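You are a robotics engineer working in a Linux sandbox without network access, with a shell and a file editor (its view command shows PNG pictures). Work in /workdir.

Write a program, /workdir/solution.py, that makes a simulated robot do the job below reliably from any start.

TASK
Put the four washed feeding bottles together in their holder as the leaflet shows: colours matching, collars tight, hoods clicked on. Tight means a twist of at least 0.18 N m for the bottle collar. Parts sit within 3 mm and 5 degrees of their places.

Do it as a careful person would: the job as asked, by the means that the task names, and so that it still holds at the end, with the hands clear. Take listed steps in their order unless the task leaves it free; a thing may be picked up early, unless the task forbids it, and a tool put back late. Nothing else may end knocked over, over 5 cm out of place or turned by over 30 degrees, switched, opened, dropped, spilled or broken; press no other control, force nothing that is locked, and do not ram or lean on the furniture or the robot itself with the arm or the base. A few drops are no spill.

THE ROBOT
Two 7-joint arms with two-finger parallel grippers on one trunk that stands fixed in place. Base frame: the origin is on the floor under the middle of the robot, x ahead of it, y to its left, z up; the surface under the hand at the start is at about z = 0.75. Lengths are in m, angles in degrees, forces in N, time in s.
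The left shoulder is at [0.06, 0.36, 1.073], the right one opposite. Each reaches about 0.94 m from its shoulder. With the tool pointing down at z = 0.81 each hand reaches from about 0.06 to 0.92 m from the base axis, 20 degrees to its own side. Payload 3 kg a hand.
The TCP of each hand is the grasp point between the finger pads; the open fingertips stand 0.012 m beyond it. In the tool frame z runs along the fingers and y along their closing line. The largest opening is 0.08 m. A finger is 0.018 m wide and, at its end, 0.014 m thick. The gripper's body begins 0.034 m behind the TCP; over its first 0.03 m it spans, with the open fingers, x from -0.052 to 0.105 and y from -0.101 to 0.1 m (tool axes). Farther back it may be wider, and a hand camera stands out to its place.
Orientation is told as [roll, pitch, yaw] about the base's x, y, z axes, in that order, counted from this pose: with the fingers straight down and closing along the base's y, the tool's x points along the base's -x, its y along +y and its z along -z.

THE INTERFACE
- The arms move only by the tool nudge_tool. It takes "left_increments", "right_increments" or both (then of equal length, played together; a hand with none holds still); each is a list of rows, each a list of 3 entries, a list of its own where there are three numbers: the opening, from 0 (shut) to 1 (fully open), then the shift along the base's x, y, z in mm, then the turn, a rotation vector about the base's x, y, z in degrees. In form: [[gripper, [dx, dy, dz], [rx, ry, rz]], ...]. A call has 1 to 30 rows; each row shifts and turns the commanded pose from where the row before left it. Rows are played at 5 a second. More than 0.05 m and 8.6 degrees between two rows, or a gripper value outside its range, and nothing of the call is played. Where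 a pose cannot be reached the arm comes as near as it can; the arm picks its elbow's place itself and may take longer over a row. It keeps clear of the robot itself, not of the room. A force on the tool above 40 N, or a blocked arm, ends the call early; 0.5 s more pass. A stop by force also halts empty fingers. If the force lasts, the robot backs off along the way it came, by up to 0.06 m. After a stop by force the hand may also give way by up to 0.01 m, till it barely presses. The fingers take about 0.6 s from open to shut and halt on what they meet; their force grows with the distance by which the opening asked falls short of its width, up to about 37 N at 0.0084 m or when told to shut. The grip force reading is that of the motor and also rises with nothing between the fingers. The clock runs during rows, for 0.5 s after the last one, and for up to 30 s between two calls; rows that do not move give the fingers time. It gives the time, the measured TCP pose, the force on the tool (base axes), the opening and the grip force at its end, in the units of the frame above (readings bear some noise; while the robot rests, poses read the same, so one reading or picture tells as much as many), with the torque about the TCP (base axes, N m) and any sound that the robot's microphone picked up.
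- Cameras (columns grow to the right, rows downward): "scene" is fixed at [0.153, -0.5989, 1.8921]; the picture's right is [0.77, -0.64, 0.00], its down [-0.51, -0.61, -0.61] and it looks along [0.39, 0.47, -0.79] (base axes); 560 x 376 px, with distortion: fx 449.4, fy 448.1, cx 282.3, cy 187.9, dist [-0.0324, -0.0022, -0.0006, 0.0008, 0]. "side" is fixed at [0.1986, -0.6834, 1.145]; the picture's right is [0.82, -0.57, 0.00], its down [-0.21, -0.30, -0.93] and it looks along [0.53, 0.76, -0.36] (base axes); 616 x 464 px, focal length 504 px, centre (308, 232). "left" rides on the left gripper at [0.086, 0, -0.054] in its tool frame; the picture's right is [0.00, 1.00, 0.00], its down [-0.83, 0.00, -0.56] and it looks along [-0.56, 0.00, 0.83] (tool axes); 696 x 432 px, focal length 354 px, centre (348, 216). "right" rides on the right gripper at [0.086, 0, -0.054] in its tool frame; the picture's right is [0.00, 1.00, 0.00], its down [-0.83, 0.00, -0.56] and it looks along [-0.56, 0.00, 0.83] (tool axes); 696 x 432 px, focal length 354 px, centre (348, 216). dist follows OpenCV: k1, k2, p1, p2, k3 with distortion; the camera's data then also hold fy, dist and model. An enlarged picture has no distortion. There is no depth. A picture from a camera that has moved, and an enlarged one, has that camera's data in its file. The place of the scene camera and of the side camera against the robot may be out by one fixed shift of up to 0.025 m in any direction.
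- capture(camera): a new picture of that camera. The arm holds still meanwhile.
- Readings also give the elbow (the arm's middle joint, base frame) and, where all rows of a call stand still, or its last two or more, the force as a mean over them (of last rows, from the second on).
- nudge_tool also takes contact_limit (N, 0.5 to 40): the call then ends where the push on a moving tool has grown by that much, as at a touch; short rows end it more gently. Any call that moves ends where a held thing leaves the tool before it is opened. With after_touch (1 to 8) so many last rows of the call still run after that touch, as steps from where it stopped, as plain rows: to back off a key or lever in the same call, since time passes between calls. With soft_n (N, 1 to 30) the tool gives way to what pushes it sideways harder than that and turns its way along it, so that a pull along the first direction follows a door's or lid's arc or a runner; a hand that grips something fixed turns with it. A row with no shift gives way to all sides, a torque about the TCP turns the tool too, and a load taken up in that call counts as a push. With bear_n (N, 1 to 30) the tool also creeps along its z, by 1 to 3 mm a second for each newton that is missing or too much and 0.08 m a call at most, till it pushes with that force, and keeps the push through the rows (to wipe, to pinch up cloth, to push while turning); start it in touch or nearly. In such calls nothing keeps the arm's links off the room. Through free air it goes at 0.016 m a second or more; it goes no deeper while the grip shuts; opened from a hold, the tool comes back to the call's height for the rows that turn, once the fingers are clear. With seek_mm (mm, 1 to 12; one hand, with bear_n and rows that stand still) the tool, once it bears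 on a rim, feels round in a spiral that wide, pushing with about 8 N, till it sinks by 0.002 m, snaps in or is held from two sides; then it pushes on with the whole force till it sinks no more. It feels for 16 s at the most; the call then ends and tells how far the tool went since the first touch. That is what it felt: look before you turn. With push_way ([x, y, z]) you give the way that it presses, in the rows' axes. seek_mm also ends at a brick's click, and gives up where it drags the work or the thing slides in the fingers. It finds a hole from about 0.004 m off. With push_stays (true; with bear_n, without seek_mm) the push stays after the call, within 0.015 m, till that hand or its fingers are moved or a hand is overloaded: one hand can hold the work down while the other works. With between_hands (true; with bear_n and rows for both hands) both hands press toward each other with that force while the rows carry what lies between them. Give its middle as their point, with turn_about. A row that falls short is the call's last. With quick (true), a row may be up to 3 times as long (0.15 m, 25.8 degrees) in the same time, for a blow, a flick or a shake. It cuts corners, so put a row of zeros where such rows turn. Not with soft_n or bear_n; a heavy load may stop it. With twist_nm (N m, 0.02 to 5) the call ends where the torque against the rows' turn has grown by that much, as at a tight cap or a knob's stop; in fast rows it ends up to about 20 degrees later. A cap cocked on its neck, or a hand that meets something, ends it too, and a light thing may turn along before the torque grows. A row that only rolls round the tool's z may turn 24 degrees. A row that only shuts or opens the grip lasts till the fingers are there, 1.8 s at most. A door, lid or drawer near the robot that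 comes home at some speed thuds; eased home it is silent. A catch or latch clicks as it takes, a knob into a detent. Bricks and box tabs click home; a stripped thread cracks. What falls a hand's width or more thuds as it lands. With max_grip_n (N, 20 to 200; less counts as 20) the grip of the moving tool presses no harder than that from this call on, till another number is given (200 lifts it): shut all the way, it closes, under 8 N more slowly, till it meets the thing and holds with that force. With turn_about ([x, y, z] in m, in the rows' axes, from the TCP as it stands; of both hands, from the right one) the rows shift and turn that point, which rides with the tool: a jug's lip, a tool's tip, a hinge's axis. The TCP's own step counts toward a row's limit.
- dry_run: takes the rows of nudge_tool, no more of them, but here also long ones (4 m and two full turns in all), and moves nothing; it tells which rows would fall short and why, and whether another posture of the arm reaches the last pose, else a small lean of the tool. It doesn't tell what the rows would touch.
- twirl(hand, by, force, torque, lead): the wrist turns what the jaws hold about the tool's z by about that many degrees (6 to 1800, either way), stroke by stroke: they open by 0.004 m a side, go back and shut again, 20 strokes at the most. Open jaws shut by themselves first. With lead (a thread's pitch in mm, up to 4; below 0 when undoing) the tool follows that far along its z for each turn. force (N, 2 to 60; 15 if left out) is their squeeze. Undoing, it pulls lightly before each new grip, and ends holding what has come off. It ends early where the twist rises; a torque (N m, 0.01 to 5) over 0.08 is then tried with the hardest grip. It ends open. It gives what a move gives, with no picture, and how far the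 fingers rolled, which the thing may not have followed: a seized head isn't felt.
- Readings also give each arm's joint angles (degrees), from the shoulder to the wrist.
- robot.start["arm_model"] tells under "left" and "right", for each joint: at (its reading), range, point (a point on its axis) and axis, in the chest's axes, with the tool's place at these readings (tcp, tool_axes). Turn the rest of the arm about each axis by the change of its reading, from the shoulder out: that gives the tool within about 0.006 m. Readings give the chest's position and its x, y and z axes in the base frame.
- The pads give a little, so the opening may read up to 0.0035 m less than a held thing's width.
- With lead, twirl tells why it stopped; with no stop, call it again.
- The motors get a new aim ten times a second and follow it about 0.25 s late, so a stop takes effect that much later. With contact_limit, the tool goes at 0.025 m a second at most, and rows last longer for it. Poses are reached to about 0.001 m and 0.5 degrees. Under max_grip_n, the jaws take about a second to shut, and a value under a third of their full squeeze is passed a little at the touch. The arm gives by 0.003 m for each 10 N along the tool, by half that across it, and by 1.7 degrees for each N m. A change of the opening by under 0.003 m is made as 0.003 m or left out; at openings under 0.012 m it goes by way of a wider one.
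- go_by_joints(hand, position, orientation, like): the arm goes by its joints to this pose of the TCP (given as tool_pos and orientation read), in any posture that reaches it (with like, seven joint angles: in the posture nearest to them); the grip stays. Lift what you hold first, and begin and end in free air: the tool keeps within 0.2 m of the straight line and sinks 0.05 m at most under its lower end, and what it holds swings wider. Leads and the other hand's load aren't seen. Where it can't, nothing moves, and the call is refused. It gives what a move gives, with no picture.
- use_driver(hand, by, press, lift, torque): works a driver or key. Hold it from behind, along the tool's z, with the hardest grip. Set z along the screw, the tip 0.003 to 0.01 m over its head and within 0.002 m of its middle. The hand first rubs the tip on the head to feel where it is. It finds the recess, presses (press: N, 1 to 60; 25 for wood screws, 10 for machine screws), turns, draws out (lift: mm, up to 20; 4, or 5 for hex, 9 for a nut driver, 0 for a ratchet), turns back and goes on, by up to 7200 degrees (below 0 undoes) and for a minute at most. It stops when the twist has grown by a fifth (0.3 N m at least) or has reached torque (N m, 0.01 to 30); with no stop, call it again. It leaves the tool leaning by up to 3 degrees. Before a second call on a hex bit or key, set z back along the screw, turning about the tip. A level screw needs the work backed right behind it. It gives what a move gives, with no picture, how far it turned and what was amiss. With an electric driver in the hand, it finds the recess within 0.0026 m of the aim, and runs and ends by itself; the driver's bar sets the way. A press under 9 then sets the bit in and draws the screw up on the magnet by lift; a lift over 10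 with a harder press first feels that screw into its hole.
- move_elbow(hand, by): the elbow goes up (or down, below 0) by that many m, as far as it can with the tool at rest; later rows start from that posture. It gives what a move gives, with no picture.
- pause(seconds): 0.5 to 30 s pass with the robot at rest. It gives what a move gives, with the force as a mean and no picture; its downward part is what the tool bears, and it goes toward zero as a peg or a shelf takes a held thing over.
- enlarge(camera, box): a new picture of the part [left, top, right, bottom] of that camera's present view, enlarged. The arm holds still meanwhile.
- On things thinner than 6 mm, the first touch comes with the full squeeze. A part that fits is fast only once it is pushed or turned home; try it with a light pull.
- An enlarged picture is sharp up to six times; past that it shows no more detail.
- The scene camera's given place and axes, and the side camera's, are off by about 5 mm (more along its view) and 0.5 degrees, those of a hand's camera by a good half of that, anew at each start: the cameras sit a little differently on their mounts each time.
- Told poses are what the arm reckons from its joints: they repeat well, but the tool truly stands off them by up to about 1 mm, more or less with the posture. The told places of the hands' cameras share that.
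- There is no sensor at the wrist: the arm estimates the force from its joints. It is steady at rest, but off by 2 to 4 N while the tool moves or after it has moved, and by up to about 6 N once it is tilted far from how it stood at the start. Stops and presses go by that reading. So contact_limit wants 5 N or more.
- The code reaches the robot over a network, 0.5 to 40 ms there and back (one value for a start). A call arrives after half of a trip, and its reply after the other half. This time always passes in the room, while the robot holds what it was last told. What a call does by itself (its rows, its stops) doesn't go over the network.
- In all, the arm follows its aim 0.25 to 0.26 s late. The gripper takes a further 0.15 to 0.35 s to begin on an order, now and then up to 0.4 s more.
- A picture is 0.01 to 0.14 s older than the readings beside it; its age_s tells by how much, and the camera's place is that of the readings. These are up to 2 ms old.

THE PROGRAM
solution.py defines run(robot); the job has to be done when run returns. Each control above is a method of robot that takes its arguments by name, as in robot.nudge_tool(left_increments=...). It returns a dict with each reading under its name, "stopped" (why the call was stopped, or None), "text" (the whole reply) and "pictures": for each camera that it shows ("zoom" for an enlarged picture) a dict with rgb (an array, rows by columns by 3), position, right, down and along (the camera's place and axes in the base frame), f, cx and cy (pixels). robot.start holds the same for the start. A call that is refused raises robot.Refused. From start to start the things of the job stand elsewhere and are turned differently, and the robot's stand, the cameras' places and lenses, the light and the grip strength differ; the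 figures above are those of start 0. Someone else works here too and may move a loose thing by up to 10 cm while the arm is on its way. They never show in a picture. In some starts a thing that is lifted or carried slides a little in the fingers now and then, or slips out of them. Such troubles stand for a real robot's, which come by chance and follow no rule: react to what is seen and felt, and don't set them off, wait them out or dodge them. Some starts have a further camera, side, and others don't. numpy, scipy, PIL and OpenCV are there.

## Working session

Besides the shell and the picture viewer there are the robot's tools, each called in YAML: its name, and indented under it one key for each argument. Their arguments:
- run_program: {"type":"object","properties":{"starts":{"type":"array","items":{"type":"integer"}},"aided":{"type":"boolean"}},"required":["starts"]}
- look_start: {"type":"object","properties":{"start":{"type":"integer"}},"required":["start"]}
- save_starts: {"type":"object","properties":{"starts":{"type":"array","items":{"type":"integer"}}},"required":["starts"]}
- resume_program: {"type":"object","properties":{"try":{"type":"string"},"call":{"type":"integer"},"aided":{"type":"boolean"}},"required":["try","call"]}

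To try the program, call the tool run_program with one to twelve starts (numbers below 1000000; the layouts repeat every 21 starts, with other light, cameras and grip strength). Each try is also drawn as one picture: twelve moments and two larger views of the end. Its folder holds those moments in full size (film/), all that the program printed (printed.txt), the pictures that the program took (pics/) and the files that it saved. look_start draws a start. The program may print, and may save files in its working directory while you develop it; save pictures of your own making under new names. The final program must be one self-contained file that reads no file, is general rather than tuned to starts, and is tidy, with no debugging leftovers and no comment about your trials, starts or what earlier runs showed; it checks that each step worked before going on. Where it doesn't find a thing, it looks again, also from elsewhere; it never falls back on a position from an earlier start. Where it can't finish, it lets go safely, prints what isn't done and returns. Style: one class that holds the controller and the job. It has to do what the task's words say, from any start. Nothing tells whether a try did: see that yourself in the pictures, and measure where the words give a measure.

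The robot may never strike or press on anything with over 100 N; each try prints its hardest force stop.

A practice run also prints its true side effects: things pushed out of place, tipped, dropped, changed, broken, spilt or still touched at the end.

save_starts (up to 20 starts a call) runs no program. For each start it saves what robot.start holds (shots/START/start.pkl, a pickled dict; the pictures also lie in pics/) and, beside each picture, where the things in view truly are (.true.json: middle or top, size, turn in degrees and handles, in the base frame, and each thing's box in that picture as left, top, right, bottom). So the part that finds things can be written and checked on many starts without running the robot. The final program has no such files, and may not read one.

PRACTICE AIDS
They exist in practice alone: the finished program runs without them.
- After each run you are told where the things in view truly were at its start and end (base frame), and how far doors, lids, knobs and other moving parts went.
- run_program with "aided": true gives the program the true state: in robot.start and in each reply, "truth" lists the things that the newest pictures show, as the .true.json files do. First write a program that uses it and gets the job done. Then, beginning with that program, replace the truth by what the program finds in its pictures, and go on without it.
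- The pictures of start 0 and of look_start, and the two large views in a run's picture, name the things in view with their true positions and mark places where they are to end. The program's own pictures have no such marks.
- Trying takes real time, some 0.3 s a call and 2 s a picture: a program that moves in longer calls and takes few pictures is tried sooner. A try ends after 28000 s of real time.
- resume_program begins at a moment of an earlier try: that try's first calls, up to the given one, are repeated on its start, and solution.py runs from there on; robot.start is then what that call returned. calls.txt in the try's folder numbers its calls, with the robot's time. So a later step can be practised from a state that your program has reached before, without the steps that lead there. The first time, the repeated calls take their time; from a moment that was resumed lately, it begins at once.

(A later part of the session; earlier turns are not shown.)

```bash
cd /workdir && sed -n 1,420p src/d_job.py
```

```text
# Camera places of the survey, counted from the holder's middle: ahead, to the hand's side, tool yaw and pitch.
TOUR = [(-.14, .16, 0, 22), (-.14, .38, 0, 22), (.03, .28, 90, 22), (.19, .38, 180, 30), (.17, .14, 180, 30)]
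STILL = [0, 0, 0], [0, 0, 0]
TIGHT = .18                                 # the least twist of a collar, in N m
TRIES = 10                                  # so many goes without progress, and the job is given up


class BottleAssembly:
    """Puts the feeding bottles together. A step that fails raises RuntimeError; the table is then surveyed anew."""

    def __init__(self, robot):
        self.robot, self.state = robot, robot.start
        self.arms = {hand: make_arm(robot.start, hand) for hand in SIDE}
        self.lenses = {hand: Record(gain=np.ones(3), shift=np.zeros(3), twist=np.zeros(3)) for hand in SIDE}
        self.asked = {hand: robot.start[hand + '_gripper_width'] for hand in SIDE}
        self.held = dict.fromkeys(SIDE)     # a part with its place in the tool frame
        self.level = set()                  # hands in the posture for holding a bottle from the side
        self.mounted = {colour: [] for colour in COLOURS}
        self.screwed, self.tight, self.clicked = set(), set(), set()
        self.slid = np.zeros((2, 3))        # how far the hands have slid and turned the holder
        self.stacks, self.loose, self.fixtures, self.blocks, self.floor = {}, [], [], [], None
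        self.holes, self.failed, self.heard, self.tours = [], [], '', 0

    # ---- moving

    def call(self, control, **arguments):
        self.state = getattr(self.robot, control)(**arguments)
        self.heard += str(self.state.get('heard') or '')
        return self.state['stopped']

    def pose(self, hand):
        R = Rotation.from_euler('xyz', self.state[hand + '_orientation'], degrees=True).as_matrix() @ DOWNWARD
        return np.array(self.state[hand + '_tool_pos']), R

    def rows(self, hand, steps):
        opening = float(np.clip(self.asked[hand] / .08, 0, 1))
        return {hand + '_increments': [[opening, [*map(float, shift)], [*map(float, twist)]] for shift, twist in steps]}

    def play(self, hand, steps, **options):
        """Play steps of a shift (mm) and a turn (degrees); gives the reason if they were stopped."""
        for first in range(0, len(steps), 30):
            stopped = self.call('nudge_tool', **self.rows(hand, steps[first:first + 30]), **options)
            if stopped:
                return stopped

    def steps(self, hand, poses, length, angle=8):
        """Steps of at most this length and angle that lead the hand from pose to pose, with a halt at each."""
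        steps = []
        for start, end in zip([self.pose(hand), *poses], poses):
            p, R = glide(self.arms[hand], start, end, 100)
            count = 99 * max(np.linalg.norm(p[1:] - p[:-1], axis=1).max() / length, angle_between(R[1:], R[:-1]).max() / angle)
            p, R = glide(self.arms[hand], start, end, int(count) + 2)
            steps += [*zip(np.diff(p, axis=0) / MM, np.degrees(rotvec(R[1:] @ R[:-1].swapaxes(1, 2)))), STILL]
        return steps

    def reaches(self, hand, poses):
        return 'every row is in reach' in self.robot.dry_run(**self.rows(hand, self.steps(hand, poses, .2, 30)))['text']

    def move(self, hand, *poses, length=.04, **options):
        """Go straight from pose to pose; tells whether the last was reached without touching anything."""
        for _ in range(3):
            stopped = self.play(hand, self.steps(hand, poses, length), **options)
            if not (stopped and 'left the tool' in stopped and self.held[hand]):
                break
            self.check_held(hand, self.look(hand))
            poses = poses[-1:] if len(poses) == 1 else self.route(hand, *poses[-1])
        if stopped and not options:
            raise RuntimeError(f'the {hand} hand was {stopped}')
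        return not stopped

    def settle(self, hand, p, R):
        """Take out what is left between a pose and the hand, unless the arm can't get there."""
        self.move(hand, (p, R))
        now = self.pose(hand)
        if np.linalg.norm(now[0] - p) > 3 * MM or angle_between(now[1], R) > 2:
            self.failed.append((hand, p, R))
            raise RuntimeError(f'the {hand} hand does not reach {p.round(3)}')

    def route(self, hand, p, R):
        """Poses that lead up, across and down to a pose, as low as things allow."""
        start, hold = self.pose(hand), self.held[hand]
        balls = np.vstack([hand_balls(hold.grip.width if hold else self.asked[hand], hold), wrist_balls()])
        for height in [*np.arange(min(start[0][2], p[2]), 1.14, .02), 1.05]:
            corners = [(at_height(place[:2], max(place[2], height)), axes) for place, axes in (start, (p, R))]
            centres = placed(balls, *glide(self.arms[hand], *corners, 40))
            if clearance(centres, balls[:, 3], self.things()).min() > .02 and centres[..., 2].min() > MAT + .03:
                break
        return corners + [(p, R)]

    def travel(self, hand, p, R):
        self.move(hand, *self.route(hand, p, R))
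        self.settle(hand, p, R)

    def rise(self, hand, by):
        p, R = self.pose(hand)
        self.move(hand, (p + by * UP, R), length=.02)

    def grip(self, hand, opening):
        """Ask for an opening and wait for it; gives the width that the fingers have then."""
        self.asked[hand] = opening
        for _ in range(4):
            if not self.play(hand, [STILL] * 3) and self.state[hand + '_gripper_width'] > opening - 1.5 * MM:
                break
        return self.state[hand + '_gripper_width']

    def change_posture(self, hand, p, R, seed=None):
        """Go by the joints to a pose; tells whether the arm found a way there."""
        joints = np.degrees(inverse(self.arms[hand], p[None], R[None], seed)[0][0])
        orientation = Rotation.from_matrix(R @ DOWNWARD).as_euler('xyz', degrees=True)
        with suppress(self.robot.Refused):
            if self.call('go_by_joints', hand=hand, position=p.tolist(), orientation=orientation.tolist(), like=joints.tolist()):
                raise RuntimeError(f'the {hand} arm was {self.state["stopped"]}')
            return True

    def line_up(self, hand, p, R):
        """Go high over a pose, in a posture from which the arm comes down to it; tells whether that worked."""
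        arm, tops = self.arms[hand], at_height(np.tile(p[:2], (4, 1)), np.linspace(1.08, p[2] + .12, 4)[:, None])
        route = self.route(hand, at_height(p[:2], p[2] + .2), R)
        if self.reaches(hand, route):
            self.move(hand, *route)
            posture = np.radians(self.state[hand + '_joint angles']) + np.eye(7)[0] * arm.side * bearing(arm, p)
            now, best = (strain(arm, p[None], R[None], self.things(), seed)[0] for seed in (posture, None))
            if now <= best + 1 and self.reaches(hand, [(p, R)]):
                return True
        else:
            place, axes = self.pose(hand)
            routes = [self.route(hand, at_height((place + share * (p - place))[:2], max(place[2], 1.08)), axes) for share in (.6, 0)]
            self.move(hand, *routes[0 if self.reaches(hand, routes[0]) else 1])
        top = tops[inverse(arm, tops, np.tile(R, (4, 1, 1)))[1].argmax()]
        if not self.change_posture(hand, top, R):
            self.park(hand)
            if not self.change_posture(hand, top, R):
                return False
        return self.reaches(hand, [(p, R)])

    def twisted(self, hand, angle=35):
        """Whether the upper arm has rolled so far that the elbow may swing out."""
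        return abs(self.state[hand + '_joint angles'][2]) > angle

    def park(self, hand):
        """Take the hand out of the way, with the arm in its plain posture."""
        p, R, now = PARK * [1, SIDE[hand], 1], tool_axes(0), self.pose(hand)
        high = at_height(now[0][:2], max(now[0][2], 1.07))
        self.asked[hand] = .08 if not self.held[hand] else self.asked[hand]
        if hand in self.level or self.twisted(hand):
            self.move(hand, (high, now[1]), (high - .06 * now[1][:, 2] * [1, 1, 0] * (hand in self.level), now[1]))
            self.change_posture(hand, p, R)
            self.level.discard(hand)
        if np.linalg.norm(self.pose(hand)[0] - p) > .01:
            self.move(hand, (high, now[1]), (p, R))
        if self.twisted(hand, 8):
            self.change_posture(hand, p, R)

    def give_turn(self, hand):
        """Leave the table to this hand."""
        self.park(OTHER[hand])
        if hand in self.level or self.twisted(hand):
            self.park(hand)

    # ---- seeing

    def look(self, hand):
        self.play(hand, [STILL])
        picture = self.robot.capture(camera=hand)['pictures'][hand]
        return make_view(picture, self.lenses[hand], self.pose(hand), self.state[hand + '_gripper_width'])

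    def view_from(self, hand, eye, yaw, pitch):
        """Take a picture with the camera at this place, or as near to it as the arm reaches."""
        arm, R = self.arms[hand], tool_axes(yaw, pitch)
        places = eye - R @ CAMERA - np.outer(np.arange(0, .3, .02), heading(bearing(arm, eye)))
        reached = inverse(arm, places, np.tile(R, (len(places), 1, 1)))[1]
        self.move(hand, (places[reached.argmax()], R))
        return self.look(hand)

    def rings(self):
        return [stack[0] for stack in self.stacks.values()]

    def centre(self):
        return np.mean([ring.p for ring in self.rings()], 0)

    def things(self):
        return self.loose + self.fixtures + sum(self.stacks.values(), []) + ([holder_base(self.rings())] if self.stacks else [])

    def locate_holder(self, views):
        """Find the rings, or the bottles that stand in them; tells whether that worked."""
        masks, area = [view.clear for view in views], (self.centre(), .25) if self.stacks else ((.65, .03), (.3, .4))
        row = row_of_rings([search('bottle' if self.mounted[colour] else 'ring', colour, views, masks, *area) for colour in COLOURS])
        if row is not None:
            self.stacks = {colour: stack_up(make_part('ring', colour, foot), self.mounted[colour])
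                           for colour, foot in zip(COLOURS, row)}
        return row is not None

    def find_holder(self):
        views = []
        self.park('right')
        self.park('left')
        for x, y in (.5, .05), (.6, -.05), (.6, .2), (.42, 0):
            views.append(self.view_from('left', np.array([x, y, 1.2]), 0, 12))
            self.calibrate(views)
            if self.locate_holder(views):
                return
        raise RuntimeError('the holder is not to be seen')

    def calibrate(self, views):
        """Set the colour balance and the rough place of the camera that took these views."""
        views[0].lens.gain, views[0].lens.shift = balance(views), pad_shift(views)
        for view in views:
            develop(view)

    def tour(self):
        """Pictures of the table from both hands, each time from somewhat different places."""
        views, random = [], np.random.default_rng(self.tours)
        for hand in sorted(SIDE, key=lambda hand: -self.pose(hand)[0][0]):
            self.give_turn(hand)
            self.rise(hand, max(1.05 - self.pose(hand)[0][2], 0))
            for ahead, aside, yaw, pitch in TOUR:
                eye = at_height(self.centre()[:2] + [ahead, aside * SIDE[hand]], 1.12)
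                eye += random.uniform([-.05, -.06, 0], [.02, .07, .08]) * (self.tours > 0)
                views.append(self.view_from(hand, eye, -SIDE[hand] * yaw, pitch))
            if not self.tours:
                self.calibrate(views[-len(TOUR):])
        self.tours += 1
        return views

    def wanted(self):
        """Kind and colour of each part that is neither mounted nor known to lie on the table."""
        wanted = [(kind, TINTS.get(kind, colour)) for kind in ('bottle', 'collar', 'hood', 'teat', 'tube')
                  for colour in COLOURS if kind not in self.mounted[colour]]
        for part in self.loose:
            wanted.remove((part.kind, part.colour))
        return wanted

    def locate_parts(self, views, kinds, thorough):
        """Search the table and the tops of the bottles for wanted parts. Of rival sightings the clearest counts."""
        known, wanted, found = self.things(), self.wanted(), []
        masks = [unexplained(view, known) for view in views]
        for kind, colour in sorted({pair for pair in wanted if pair[0] in kinds}):
            tilts = TILTS[kind] if thorough or kind == 'tube' else [0]
            found += search(kind, colour, views, masks, self.centre() + [.02, 0, 0], (.32, .57), tilts,
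                            wanted.count((kind, colour)) + 1, known)
            perches = [self.seat(kind, place).p for place in self.places_for(kind, colour) if self.tours > 1]
            perches += [at_height(block.p[:2], BLOCK_TOP - .06) for block in self.blocks if kind == 'tube']
            found += search_perched(kind, colour, views, [view.clear for view in views], perches)
        found = [part for part in found if part.score > .45]
        for part in found:
            fit([[part]], views, known, 4 * MM, (9, 9, 9, 20, 20, 20))
        for part in sorted(found, key=lambda part: -part.quality * part.score * (1 if part.a[2] > .9 else .7)):
            if (part.kind, part.colour) in self.wanted() and not any(overlap(part, other) for other in self.loose):
                if part.quality < .5:
                    refine(part, views, self.things(), 4 * MM, (9, 9, 9, 20, 20, 20))
                if part.quality > (.27 if thorough or part.score > .8 else .38):
                    self.loose.append(part)

    def locate_fixtures(self, views):
        """The leaflet, the drying blocks, and bounds for the hands on both sides of the table."""
        centre = self.centre()
        walls = [make_box(centre + [0, side * .72, .5], np.eye(3), (1, .1, .5)) for side in (1, -1)]
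        self.fixtures = [find_leaflet(views, centre), *walls]
        self.holes += find_holes(views, [unexplained(view, self.things()) for view in views], centre, (.3, .5))
        standing = [part.p[:2] for part in self.loose if part.kind == 'tube' and part.a[2] > .95]
        self.blocks = row_of_blocks(self.holes + standing)
        self.fixtures += self.blocks

    def survey(self):
        """Look over the whole table and work out where everything is."""
        def holder_shows():
            parts = sum(self.stacks.values(), [])
            fit([parts], views, self.things(), 8 * MM, (9, 9, .02, .02, .02, 4), lenses=lenses)
            return max(part.quality for part in parts) > .3

        if not self.stacks:
            self.find_holder()
        views, lenses = self.tour(), list(self.lenses.values())
        if not (holder_shows() or self.locate_holder(views) and holder_shows()):
            self.stacks = {}
            raise RuntimeError('the holder is not where it was')
        for colour, stack in self.stacks.items():
            if self.mounted[colour] and colour not in self.screwed and not shows(stack[-1], views, self.things()):
                del stack[-1], self.mounted[colour][-1]
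        self.loose = [part for part in self.loose if shows(part, views, self.things())]
        fit([[part] for part in self.loose], views, self.things(), 0, (3, 3, 1, 2, 2, 2), lenses=lenses)
        self.loose = [part for part in self.loose if part.quality > .35]
        for kinds, thorough in (['bottle'], False), (STEPS, False), (STEPS, True):
            self.locate_fixtures(views)
            self.locate_parts(views, kinds, thorough)
            fit([[part] for part in self.loose + self.rings()], views, self.things(), 0, (3, 3, 1, 2, 2, 2), lenses=lenses)
        self.locate_fixtures(views)
        self.floor = map_floor(views, [unexplained(view, self.things()) for view in views], self.centre())
        self.square_rings()
        for part in self.loose:
            for colour in self.places_for(part.kind, part.colour):
                if self.sits_right(part, colour) and (part.kind != 'hood' or colour in self.clicked):
                    self.count_in(part, colour)

    def square_rings(self):
        """Set the rings upright on the plate again, in one evenly spaced row."""
        centre, way = self.centre(), unit((self.rings()[-1].p - self.rings()[0].p) * [1, 1, 0])
        for k, ring in enumerate(self.rings()):
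            ring.p, ring.a = at_height((centre + (k - 1.5) * RING_PITCH * way)[:2], PLATE), UP

    def follow_stack(self, colour, view, around=()):
        """Fit the holder as a whole, then one bottle in its ring with all that is mounted on it; gives its foot.
        The holder counts as moved only if that place shows."""
        trials = [deepcopy(self.stacks), deepcopy(self.stacks)]
        for stacks, reach, doubt in zip(trials, (0, 3 * MM), (1, 9)):
            fit([sum(stacks.values(), [])], [view], [*self.loose, *self.fixtures, *around], reach,
                (doubt, doubt, .02, .02, .02, doubt / 2))
        stayed, moved = ([part.quality for part in sum(stacks.values(), [])] for stacks in trials)
        if max(stayed + moved) < .17:
            raise RuntimeError('the holder is not where it was')
        self.stacks = trials[int(sum(moved) > 1.1 * sum(stayed) + .2 and max(part.quality for part in trials[1][colour]) > .17)]
        ring, *parts = self.stacks[colour]
        if parts:
            fit([parts], [view], self.things() + list(around), 0, (2, 2, .02, .02, .02, .02))
        return (parts or [ring])[0].p

    def check_held(self, hand, view):
        """Measure how the part sits in the hand; gives it in the base frame."""
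        (p, R), hold = view.tool, self.held[hand]
        part = fit_held(hold, view)
        unfelt = self.state[hand + '_grasp_force'] < 2 and part.quality < .45
        if unfelt or not fits(hold.grip, view.opening):
            self.held[hand] = None
            raise RuntimeError(f'the {hold.kind} is not in the {hand} hand')
        if part.quality > .25:
            hold.p, hold.a = (part.p - p) @ R, part.a @ R
        return make_part(hold.kind, hold.colour, p + R @ hold.p, R @ hold.a)

    # ---- planning

    def options(self, hand, holds, goal, things, R=DOWNWARD):
        """Tool poses among these things at which the holds meet the goal, and their costs."""
        own = [goal] + [part for stack in self.stacks.values() for part in stack
                        if np.linalg.norm((stack[0].p - goal.p)[:2]) < .02]
        p, R, cost = approaches(self.arms[hand], holds, goal, without(things, own), own, self.floor, R)
        for failed_hand, place, axes in self.failed:
            near = np.linalg.norm((p - place)[..., :2], axis=2) < .02
            cost += 4 * (failed_hand == hand) * near * (np.sum(R * axes, (2, 3)) > 1 + 2 * np.cos(np.radians(40)))
        return p, R, cost

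    def hold_costs(self, goal, things=None):
        """For each hand and each way to hold the part: what it costs to be at the goal."""
        return np.array([self.options(hand, HOLDS[goal.kind], goal, things or self.things())[2].min(1) for hand in SIDE])

    def seat(self, kind, colour):
        """The part as it is to be let go on a bottle or in its ring."""
        foot = self.stacks[colour][kind != 'bottle'].p
        return make_part(kind, TINTS.get(kind, colour), at_height(foot[:2], PLATE + SEATS[kind] + THREAD * (kind == 'collar')))

    def places_for(self, kind, colour):
        """The colours of the places that are ready for such a part."""
        return [place for place in COLOURS if len(self.mounted[place]) == STEPS.index(kind) and TINTS.get(kind, place) == colour]

    def sits_right(self, part, colour):
        return np.linalg.norm(part.p - self.seat(part.kind, colour).p) < 4 * MM and tilt_of(part.a) < 6

    def count_in(self, part, colour):
        """Note that a loose part has become mounted."""
        self.loose = without(self.loose, [part])
        self.stacks[colour].append(self.seat(part.kind, colour))
        self.mounted[colour].append(part.kind)

    def resting_place(self, part, first, last=0., avoid=()):
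        """A place on the table that the part can be moved to and on from: the cost of both moves, the part as it
        rests there, and the hold costs of the first move. first and last are those where it is and has to go."""
        things = without(self.things(), [part]) + list(avoid)
        shape, best = SHAPES[part.kind], (np.inf, None, None)
        for spot in free_spots(self.floor, things, np.array([.5, self.centre()[1], TABLE]), np.hypot(shape.radius, shape.height / 2)):
            toward = bearing(self.arms['left' if spot[1] > self.centre()[1] - .05 else 'right'], spot) + np.pi
            rests = [(LYING[part.kind], toward + angle) for angle in (0, .9, -.9)]
            for tilt, angle in rests if part.kind == 'tube' else [(0, 0)] + rests * int(part.a[2] < .5):
                rest = resting(part, spot, tilt, angle)
                there = self.hold_costs(rest)
                total = np.min(first + there) + np.min(there + last) + 2 * (tilt > 0)
                if total < best[0]:
                    best = total, rest, first + there
            if best[0] < np.min(first) + 10:
                break
        return best

    # ---- handling

    def hover(self, hand, hold, goal, lift, look):
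        """Bring the hand over the best pose for the goal, look, and follow until it is there; gives that pose.
        look takes a view and gives the goal as it is then known."""
        for attempt in range(4):
            now = self.pose(hand)
            p, R, cost = (column[0] for column in self.options(hand, [hold], goal, self.things(), now[1] if attempt else DOWNWARD))
            turned, shifted = angle_between(R, now[1]), np.linalg.norm(p + lift * UP - now[0], axis=1)
            if attempt and turned[0] < 4 and shifted[0] < 3 * MM:
                return p[0], R[0]
            cost += turned / 200 + .7 * attempt * (np.arange(len(R)) > 0)
            for best in np.argsort(cost)[:np.sum(cost < np.inf)]:
                if attempt and turned[best] < 6 and shifted[best] < .012:
                    return p[best], R[best]
                plain = tilt_of(-R[best][:, 2]) < 20 or attempt and turned[best] < 10
                if (plain and self.reaches(hand, self.route(hand, p[best] + lift * UP, R[best]) + [(p[best], R[best])])
                        or self.line_up(hand, p[best], R[best])):
                    break
                self.failed.append((hand, p[best], R[best]))
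            else:
                self.failed.append((hand, *now))
                raise RuntimeError(f'the {hand} hand has no room at the {goal.colour} {goal.kind}')
            self.travel(hand, p[best] + lift * UP, R[best])
            goal = look(self.look(hand))
        raise RuntimeError(f'the {goal.colour} {goal.kind} does not keep its place')

    def descend(self, hand, p, R, length=3 * MM):
        """Go down gently to a pose; gives how far above it the hand touched something.
        The force reading may jump by itself, so a touch counts once it comes again at the same height."""
        above = np.inf
        for _ in range(3):
            reached = self.move(hand, (p, R), length=length, contact_limit=7)
            before, above = above, self.pose(hand)[0][2] - p[2]
            if reached or not 2.5 * MM < above < before - 2 * MM:
                break
        return above

    def close_on(self, part, costs):
        """Look closely at a part, come down on it and grip it by the cheapest hand and hold; gives those."""
```

```bash
cd /workdir && sed -n 421,830p src/d_job.py
```

```text
        def look(view):
            refine(part, [view], self.things(), 5 * MM, (6, 6, .7, 5, 5, 5))
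            if part.quality < (.17 if part.kind == 'tube' else .3):
                self.failed.append((hand, *view.tool))
                raise RuntimeError(f'the {part.colour} {part.kind} is not where it was')
            return part

        row, column = np.unravel_index(costs.argmin(), costs.shape)
        hand, hold = list(SIDE)[row], HOLDS[part.kind][column]
        self.give_turn(hand)
        self.asked[hand] = .08
        p, R = self.hover(hand, hold, part, HOVER, look)
        self.asked[hand] = hold.grip.clear
        self.move(hand, (p + HOVER * UP, R))
        if self.descend(hand, p + .03 * UP, R, .01) < 4 * MM:
            self.settle(hand, p + .03 * UP, R)
            if self.descend(hand, p, R) < 2.5 * MM:
                if hold.grip is KNOB and part.a[2] < .5:
                    self.slide_home(hand, part)
                if fits(hold.grip, self.grip(hand, hold.grip.ask)):
                    return hand, hold
        self.failed.append((hand, p, R))
        self.let_go(hand, hold.grip.clear)
        raise RuntimeError(f'the {hand} hand missed the {part.colour} {part.kind}')

    def slide_home(self, hand, tube):
        """Push the loose fingers along the knob of a lying tube, till they have met its flange and moved it a little."""
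        self.grip(hand, KNOB.width + 5 * MM)
        (p, R), way = self.pose(hand), -unit(tube.a * [1, 1, 0])
        self.move(hand, (p + 7 * MM * way, R), length=2 * MM, contact_limit=7)
        tube.p = tube.p + way * max((self.pose(hand)[0] - p) @ way - 2 * MM, 0)

    def let_go(self, hand, opening):
        self.held[hand] = None
        self.grip(hand, opening)
        self.rise(hand, HOVER)
        self.grip(hand, .08)

    def take(self, part, costs):
        """Pick a part up; gives the hand that holds it."""
        hand, hold = self.close_on(part, costs)
        p, R = self.pose(hand)
        base, a = squared(hold.grip, (part.p - p) @ R, part.a @ R)
        self.held[hand] = Record(**vars(hold) | dict(colour=part.colour, origin=(p, R), p=base, a=a))
        self.loose = without(self.loose, [part])
        self.rise(hand, HOVER)
        self.check_held(hand, self.look(hand))
        return hand

    def set_down(self, hand, rest):
        """Put the held part on the table."""
        def look(view):
            self.check_held(hand, view)
            return rest

        grip = self.held[hand].grip
        p, R = self.hover(hand, self.held[hand], rest, .03, look)
        self.settle(hand, p + .02 * UP, R)
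        self.descend(hand, p, R)
        self.loose.append(rest)
        self.let_go(hand, grip.clear)

    def insert(self, hand, colour):
        """Put the held part in its place on a bottle or in its ring."""
        def look(view):
            self.follow_stack(colour, view, [self.check_held(hand, view)])
            if kind == 'collar' and self.stacks[colour][-1].quality < .17:
                self.failed.append((hand, *view.tool))
                raise RuntimeError(f'the teat does not show on the {colour} bottle')
            return self.seat(kind, colour)

        kind, grip = self.held[hand].kind, self.held[hand].grip
        top = max(part.p[2] + SHAPES[part.kind].height for part in self.stacks[colour])
        lift = top - self.seat(kind, colour).p[2] + .015
        for _ in range(3):
            p, R = self.hover(hand, self.held[hand], self.seat(kind, colour), lift, look)
            for _ in range(2):
                self.settle(hand, p + (lift - .008) * UP, R)
            if self.lower_in(hand, p, R):
                break
            self.rise(hand, p[2] + lift - self.pose(hand)[0][2])
        else:
            self.failed.append((hand, p, R))
            raise RuntimeError(f'the {kind} does not go onto the {colour} place')
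        self.leave(hand, grip, kind, colour)

    def leave(self, hand, grip, kind, colour):
        """Let go of a part in its place, a hood once it is pressed home, and check that it sits there."""
        if kind == 'hood' and self.press_home(hand):
            self.clicked.add(colour)
        part = self.seat(kind, colour)
        self.loose.append(part)
        self.let_go(hand, grip.clear)
        self.check_seated(hand, part, colour)
        if kind == 'hood' and colour not in self.clicked:
            raise RuntimeError(f'the {colour} hood did not click')
        self.count_in(part, colour)

    def lower_in(self, hand, p, R):
        """Lower the held part into its place; tells whether it may be let go."""
        hold = self.held[hand]
        if hold.kind == 'teat':             # a squeezed teat is too narrow for the tube's knob, so the grip is eased
            if self.descend(hand, p + .011 * UP, R) > 3 * MM:
                return False
            self.held[hand] = None
            self.grip(hand, hold.grip.width + MM)
            self.descend(hand, p, R)
            return True
        above = self.descend(hand, p, R)
        if hold.kind == 'tube':             # its stem is in the bottle by then, and its cone guides it home
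            return above < .015
        for feeling in {}, {'seek_mm': 3}:
            if 3 * MM < self.pose(hand)[0][2] - p[2] < .025:
                self.play(hand, [STILL] * 6, bear_n=7, push_way=[0, 0, -1], **feeling)
        return self.pose(hand)[0][2] - p[2] < 4 * MM

    def check_seated(self, hand, part, colour):
        view = self.look(hand)
        self.follow_stack(colour, view)
        refine(part, [view], self.things(), 3 * MM, (2, 2, 2, 4, 4, 4))
        if part.quality < (.38 if part.kind == 'teat' else .27) or not self.sits_right(part, colour):
            raise RuntimeError(f'the {part.kind} does not sit right on the {colour} place')

    def press_home(self, hand):
        """Push the held hood down till it clicks; tells whether it did."""
        self.grip(hand, 0)
        for force in 22, 26, 30:
            if 'snap' not in self.heard:
                self.play(hand, [STILL] * 10, bear_n=force, push_way=[0, 0, -1])
        self.play(hand, [STILL] * 8, bear_n=1, push_way=[0, 0, -1])
        return 'snap' in self.heard

    def mount(self, kind):
        """Bring the easiest part of this kind to its place, or else one to where it can be taken better."""
        weak = [np.inf if hold.makeshift else 0 for hold in HOLDS[kind]]
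        for part in self.loose:             # a hood that is on but not home would lift its bottle, so it is only pressed
            if part.kind == kind == 'hood' and np.linalg.norm(part.p - self.seat(kind, part.colour).p) < .012:
                hand, hold = self.close_on(part, self.hold_costs(part) + weak)
                self.loose = without(self.loose, [part])
                return self.leave(hand, hold.grip, kind, part.colour)
        seats = [(colour, self.hold_costs(self.seat(kind, colour)) + weak) for colour in COLOURS if kind not in self.mounted[colour]]
        parts = [(part, self.hold_costs(part)) for part in self.loose if part.kind == kind]
        plans = [[(np.min(first + last), np.min(first), part, colour, first, last)
                  for (part, first), (colour, last) in zip(parts, order)] for order in permutations(seats)
                 if all(part.colour == TINTS.get(kind, colour) for (part, _), (colour, _) in zip(parts, order))]
        if not parts:
            raise RuntimeError(f'a {kind} is not to be seen')
        plan = min(plans, key=lambda plan: sum(min(job[0], 30) for job in plan))
        cost, _, part, colour, first, last = min(plan, key=lambda job: job[:2])
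        if first.min() == np.inf:
            return self.make_way(part)
        detour = self.resting_place(part, first, last) if cost > 10 else (np.inf,)
        if cost < detour[0]:
            self.insert(self.take(part, first + last), colour)
        else:
            self.shift(part, *detour)

    def make_way(self, part):
        """Move another part away that keeps the hands from this one."""
        nearest = sorted(self.loose, key=lambda other: np.linalg.norm(other.p - part.p))
        other = next(other for k, other in enumerate(nearest)
                     if self.hold_costs(part, without(self.things(), nearest[k + 1:])).min() == np.inf)
        if other is part:
            raise RuntimeError(f'the {part.colour} {part.kind} is out of reach')
        self.put_aside(other, make_box(part.p, np.eye(3), (.35, .2, .1)))

    def clear_holder(self):
        """Move the parts away from the holder that could no longer be taken once the bottles stand in it."""
        for part in [part for part in self.loose if part.kind != 'bottle' and gap_to(work_room(self.rings()), part.p) < .05]:
            stacks = sum([stack_up(ring, STEPS[:STEPS.index(part.kind) + 1]) for ring in self.rings()], [])
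            if self.hold_costs(part, self.fixtures + stacks).min() > self.hold_costs(part).min() + 8:
                self.put_aside(part)

    def put_aside(self, part, *avoid):
        """Move a part out of the hands' way."""
        self.shift(part, *self.resting_place(part, self.hold_costs(part), avoid=[work_room(self.rings()), *avoid]))

    def shift(self, part, cost, rest, costs):
        """Move a part to a resting place on the table."""
        if cost == np.inf:
            raise RuntimeError(f'there is no way to move the {part.colour} {part.kind}')
        self.set_down(self.take(part, costs), rest)

    # ---- the collars

    def make_room(self):
        """Slide the empty holder a little if both hands could not otherwise work on each bottle."""
        move = holder_shift(self.arms, self.rings(), self.loose, self.fixtures, self.floor, self.slid)
        if move is None or not np.any(move):
            return
        ring, centre, (shift, twist) = self.rings()[1], self.centre(), move
        hand, hold = self.close_on(ring, self.hold_costs(ring))
        p, R = self.pose(hand)
        for _ in range(3):
            if self.move(hand, (centre + shift + turn(twist) @ (p - centre), turn(twist) @ R), length=3 * MM, contact_limit=12):
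                break
        twist = rotvec(self.pose(hand)[1] @ R.T) * UP
        shift_parts(self.rings(), (self.pose(hand)[0] - p) * [1, 1, 0], twist, p)
        self.square_rings()
        self.slid += self.centre() - centre, twist
        self.let_go(hand, hold.grip.clear)
        self.follow_stack(ring.colour, self.look(hand))

    def over_collar(self, hand, colour, R):
        """Look at a bottle from above and put the open fingers round its collar; gives the place of the TCP."""
        self.asked[hand] = .08
        self.travel(hand, at_height(self.stacks[colour][1].p[:2], PLATE + COLLAR_GRIP + HOVER), R)
        p = at_height(self.follow_stack(colour, self.look(hand))[:2], PLATE + COLLAR_GRIP)
        self.asked[hand] = GRIPS['collar'][0].clear
        for _ in range(2):
            self.settle(hand, p + .035 * UP, R)
        if self.descend(hand, p, R) > 3 * MM:
            self.rise(hand, HOVER)
            raise RuntimeError(f'something is in the way at the {colour} collar')
        return p

    def run_down(self, colour):
        """Screw a collar down its thread, till it goes no lower and the bottle turns with it."""
        foot, grip = self.stacks[colour][1].p, GRIPS['collar'][0]
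        hand = min(SIDE, key=lambda hand: np.linalg.norm(foot - self.arms[hand].point[1]))
        R = tool_axes(np.degrees(bearing(self.arms[hand], foot) + SIDE[hand] * self.arms[hand].limits[6].mean()) + 127)
        self.give_turn(hand)
        p = self.over_collar(hand, colour, R) + MM * UP
        for stroke in range(6):
            self.move(hand, (p, R))
            self.grip(hand, 0)
            self.play(hand, [STILL] * 4, bear_n=6)
            high = self.pose(hand)[0][2]
            self.play(hand, [([0, 0, 0], [0, 0, -8.4])] * 30, bear_n=6)
            sunk, p = high - self.pose(hand)[0][2], at_height(self.pose(hand)[0][:2], p[2])
            self.play(hand, [([0, 0, 2], [0, 0, 0])])
            self.grip(hand, grip.clear)
            self.move(hand, (p, self.pose(hand)[1]))
            if stroke > 1 and sunk < 1.2 * MM:
                break
        self.let_go(hand, grip.clear)
        collar = self.stacks[colour][-1]
        collar.p = at_height(collar.p[:2], PLATE + SEATS['collar'])
        self.screwed.add(colour)

    def clear_front(self):
        """Move the parts away that stand where a hand has to go to hold a bottle from the side."""
        for part in [part for part in self.loose if gap_to(work_room(self.rings()), part.p) < .05]:
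            if any(stance(self.arms, self.stacks, colour, self.fixtures + [part], self.floor)[0] >
                   stance(self.arms, self.stacks, colour, self.fixtures, self.floor)[0] + 1
                   for colour in COLOURS if colour not in self.tight):
                self.put_aside(part)

    def twist(self, hand):
        """Turn the gripped collar against the other hand till both feel it tight; tells whether they did."""
        def torques():
            return np.array([self.state[hand + '_torque'][2], -self.state[OTHER[hand] + '_torque'][2]])

        self.play(hand, [STILL] * 5)
        before, firm = torques(), 0
        for _ in range(12):
            if self.play(hand, [([0, 0, 0], [0, 0, -1])] * 2 + [STILL] * 3):
                return False
            felt = torques() - before
            firm += felt.mean() > 2 * TIGHT and felt.min() > 1.4 * TIGHT
            if firm == 4:
                return True
        return False

    def hold_still(self, hand, colour, angle):
        """Grip a bottle from the side, with the hand along this heading."""
        p, R = (column[0] for column in side_poses(self.stacks[colour], np.array([angle])))
        behind = p - .06 * R[:, 2] * [1, 1, 0]
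        if hand not in self.level:
            self.park(OTHER[hand])
            self.park(hand)
            self.level.add(hand)
            if not self.change_posture(hand, at_height(behind[:2], 1.07), R, SIDE_POSTURE):
                raise RuntimeError(f'the {hand} arm finds no way to the {colour} bottle')
        self.move(hand, *self.route(hand, behind + .13 * UP, R))
        self.follow_stack(colour, self.look(hand))
        p = side_poses(self.stacks[colour], np.array([angle]))[0][0]
        self.asked[hand] = .066
        self.settle(hand, p + .125 * UP, R)
        if self.descend(hand, p, R, 5 * MM) > 4 * MM or not fits(GRIPS['bottle'][0], self.grip(hand, 0)):
            raise RuntimeError(f'the {hand} hand missed the {colour} bottle')

    def tighten(self):
        """Tighten the easiest collar that is left, with one hand holding its bottle still."""
        stances = {colour: stance(self.arms, self.stacks, colour, self.loose + self.fixtures, self.floor)
                   for colour in COLOURS if colour not in self.tight}
        colour = min(stances, key=lambda colour: stances[colour][0] - 2 * (stances[colour][1] in self.level))
        _, steady, angle = stances[colour]
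        if steady is None:
            raise RuntimeError(f'there is no room to hold the {colour} bottle')
        self.hold_still(steady, colour, angle)
        hand, R = OTHER[steady], tool_axes(angle + 192)
        self.move(hand, (at_height(self.stacks[colour][1].p[:2], 1.06), R))
        p = self.over_collar(hand, colour, R)
        for _ in range(4):
            self.move(hand, (p, R))
            self.grip(hand, 0)
            if self.twist(hand):
                self.tight.add(colour)
            self.grip(hand, GRIPS['collar'][0].clear)
            if colour in self.tight:
                break
        self.free_hands()
        self.park(hand)
        if colour not in self.tight:
            self.screwed.discard(colour)
            raise RuntimeError(f'the {colour} collar did not get tight')

    def free_hands(self):
        """Open both hands and lift them clear, the one on the collar first."""
        for hand in sorted(SIDE, key=lambda hand: hand in self.level):
            height = self.pose(hand)[0][2]
            if not self.held[hand] and height < .94:
                self.grip(hand, min(self.state[hand + '_gripper_width'] + .012, .08) if self.asked[hand] < .05 else self.asked[hand])
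                self.rise(hand, (.95 if hand in self.level else 1.06) - height)

    # ---- the job

    def left_to_do(self):
        """The steps that are not done, in the leaflet's order."""
        steps = []
        for kind in STEPS:
            steps += [(kind, colour) for colour in COLOURS if kind not in self.mounted[colour]]
            if kind == 'collar':
                steps += [('tightening', colour) for colour in COLOURS if colour not in self.tight]
        return steps

    def next_step(self):
        step, self.heard = self.left_to_do()[0][0], ''
        unscrewed = [colour for colour in COLOURS if 'collar' in self.mounted[colour] and colour not in self.screwed]
        if step != 'tightening' or unscrewed:
            for hand in list(self.level):
                self.park(OTHER[hand])
                self.park(hand)
        if unscrewed:
            self.run_down(unscrewed[0])
        elif step == 'tightening':
            if not self.level:
                self.clear_front()
            self.tighten()
        else:
            self.mount(step)
        if 'thud' in self.heard:
            raise RuntimeError('something has fallen')

    def put_down(self, hand):
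        """Get rid of the held part, on a free place of the table or else where it was taken from."""
        (p, R), hold = self.pose(hand), self.held[hand]
        first, holds = np.full((2, len(HOLDS[hold.kind])), np.inf), HOLDS[hold.kind]
        first[list(SIDE).index(hand), np.argmax([(other.grip is hold.grip) * (2 + other.a @ hold.a) for other in holds])] = 0
        rest = self.resting_place(make_part(hold.kind, hold.colour, p + R @ hold.p, R @ hold.a), first)[1]
        with suppress(RuntimeError):
            if rest:
                self.set_down(hand, rest)
        if self.held[hand]:
            self.line_up(hand, *hold.origin)
            self.settle(hand, hold.origin[0] + .03 * UP, hold.origin[1])
            self.descend(hand, *hold.origin)
            self.let_go(hand, hold.grip.clear)

    def let_go_safely(self):
        """Put down whatever is held, and take the hands out of the way."""
        self.free_hands()
        for hand in SIDE:
            if self.held[hand]:
                self.put_down(hand)
        for hand in sorted(SIDE, key=lambda hand: hand in self.level):
            self.park(hand)

    def get_bearings(self):
        """Find out how things stand, at the start and after a setback."""
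        self.let_go_safely()
        self.survey()
        if self.wanted() and self.tours == 1:
            self.survey()
        if not any(self.mounted.values()):
            self.make_room()
            self.clear_holder()

    def run(self):
        tries, known = [], False
        while self.left_to_do() and tries.count(self.left_to_do()) < TRIES:
            tries.append(self.left_to_do())
            for arm in self.arms.values():
                arm.bend = BENDS[tries.count(tries[-1]) > 4]
            try:
                if not known:
                    self.get_bearings()
                known = True
                self.next_step()
            except (RuntimeError, self.robot.Refused) as trouble:
                print('Setback:', trouble)
                known = False
        try:
            self.let_go_safely()
        except (RuntimeError, self.robot.Refused) as trouble:
            print('The hands could not be cleared:', trouble)
        left = ', '.join(f'{step} ({colour})' for step, colour in self.left_to_do())
        print(f'Not done: {left}' if left else 'All four bottles are put together.')


def run(robot):
    BottleAssembly(robot).run()
```

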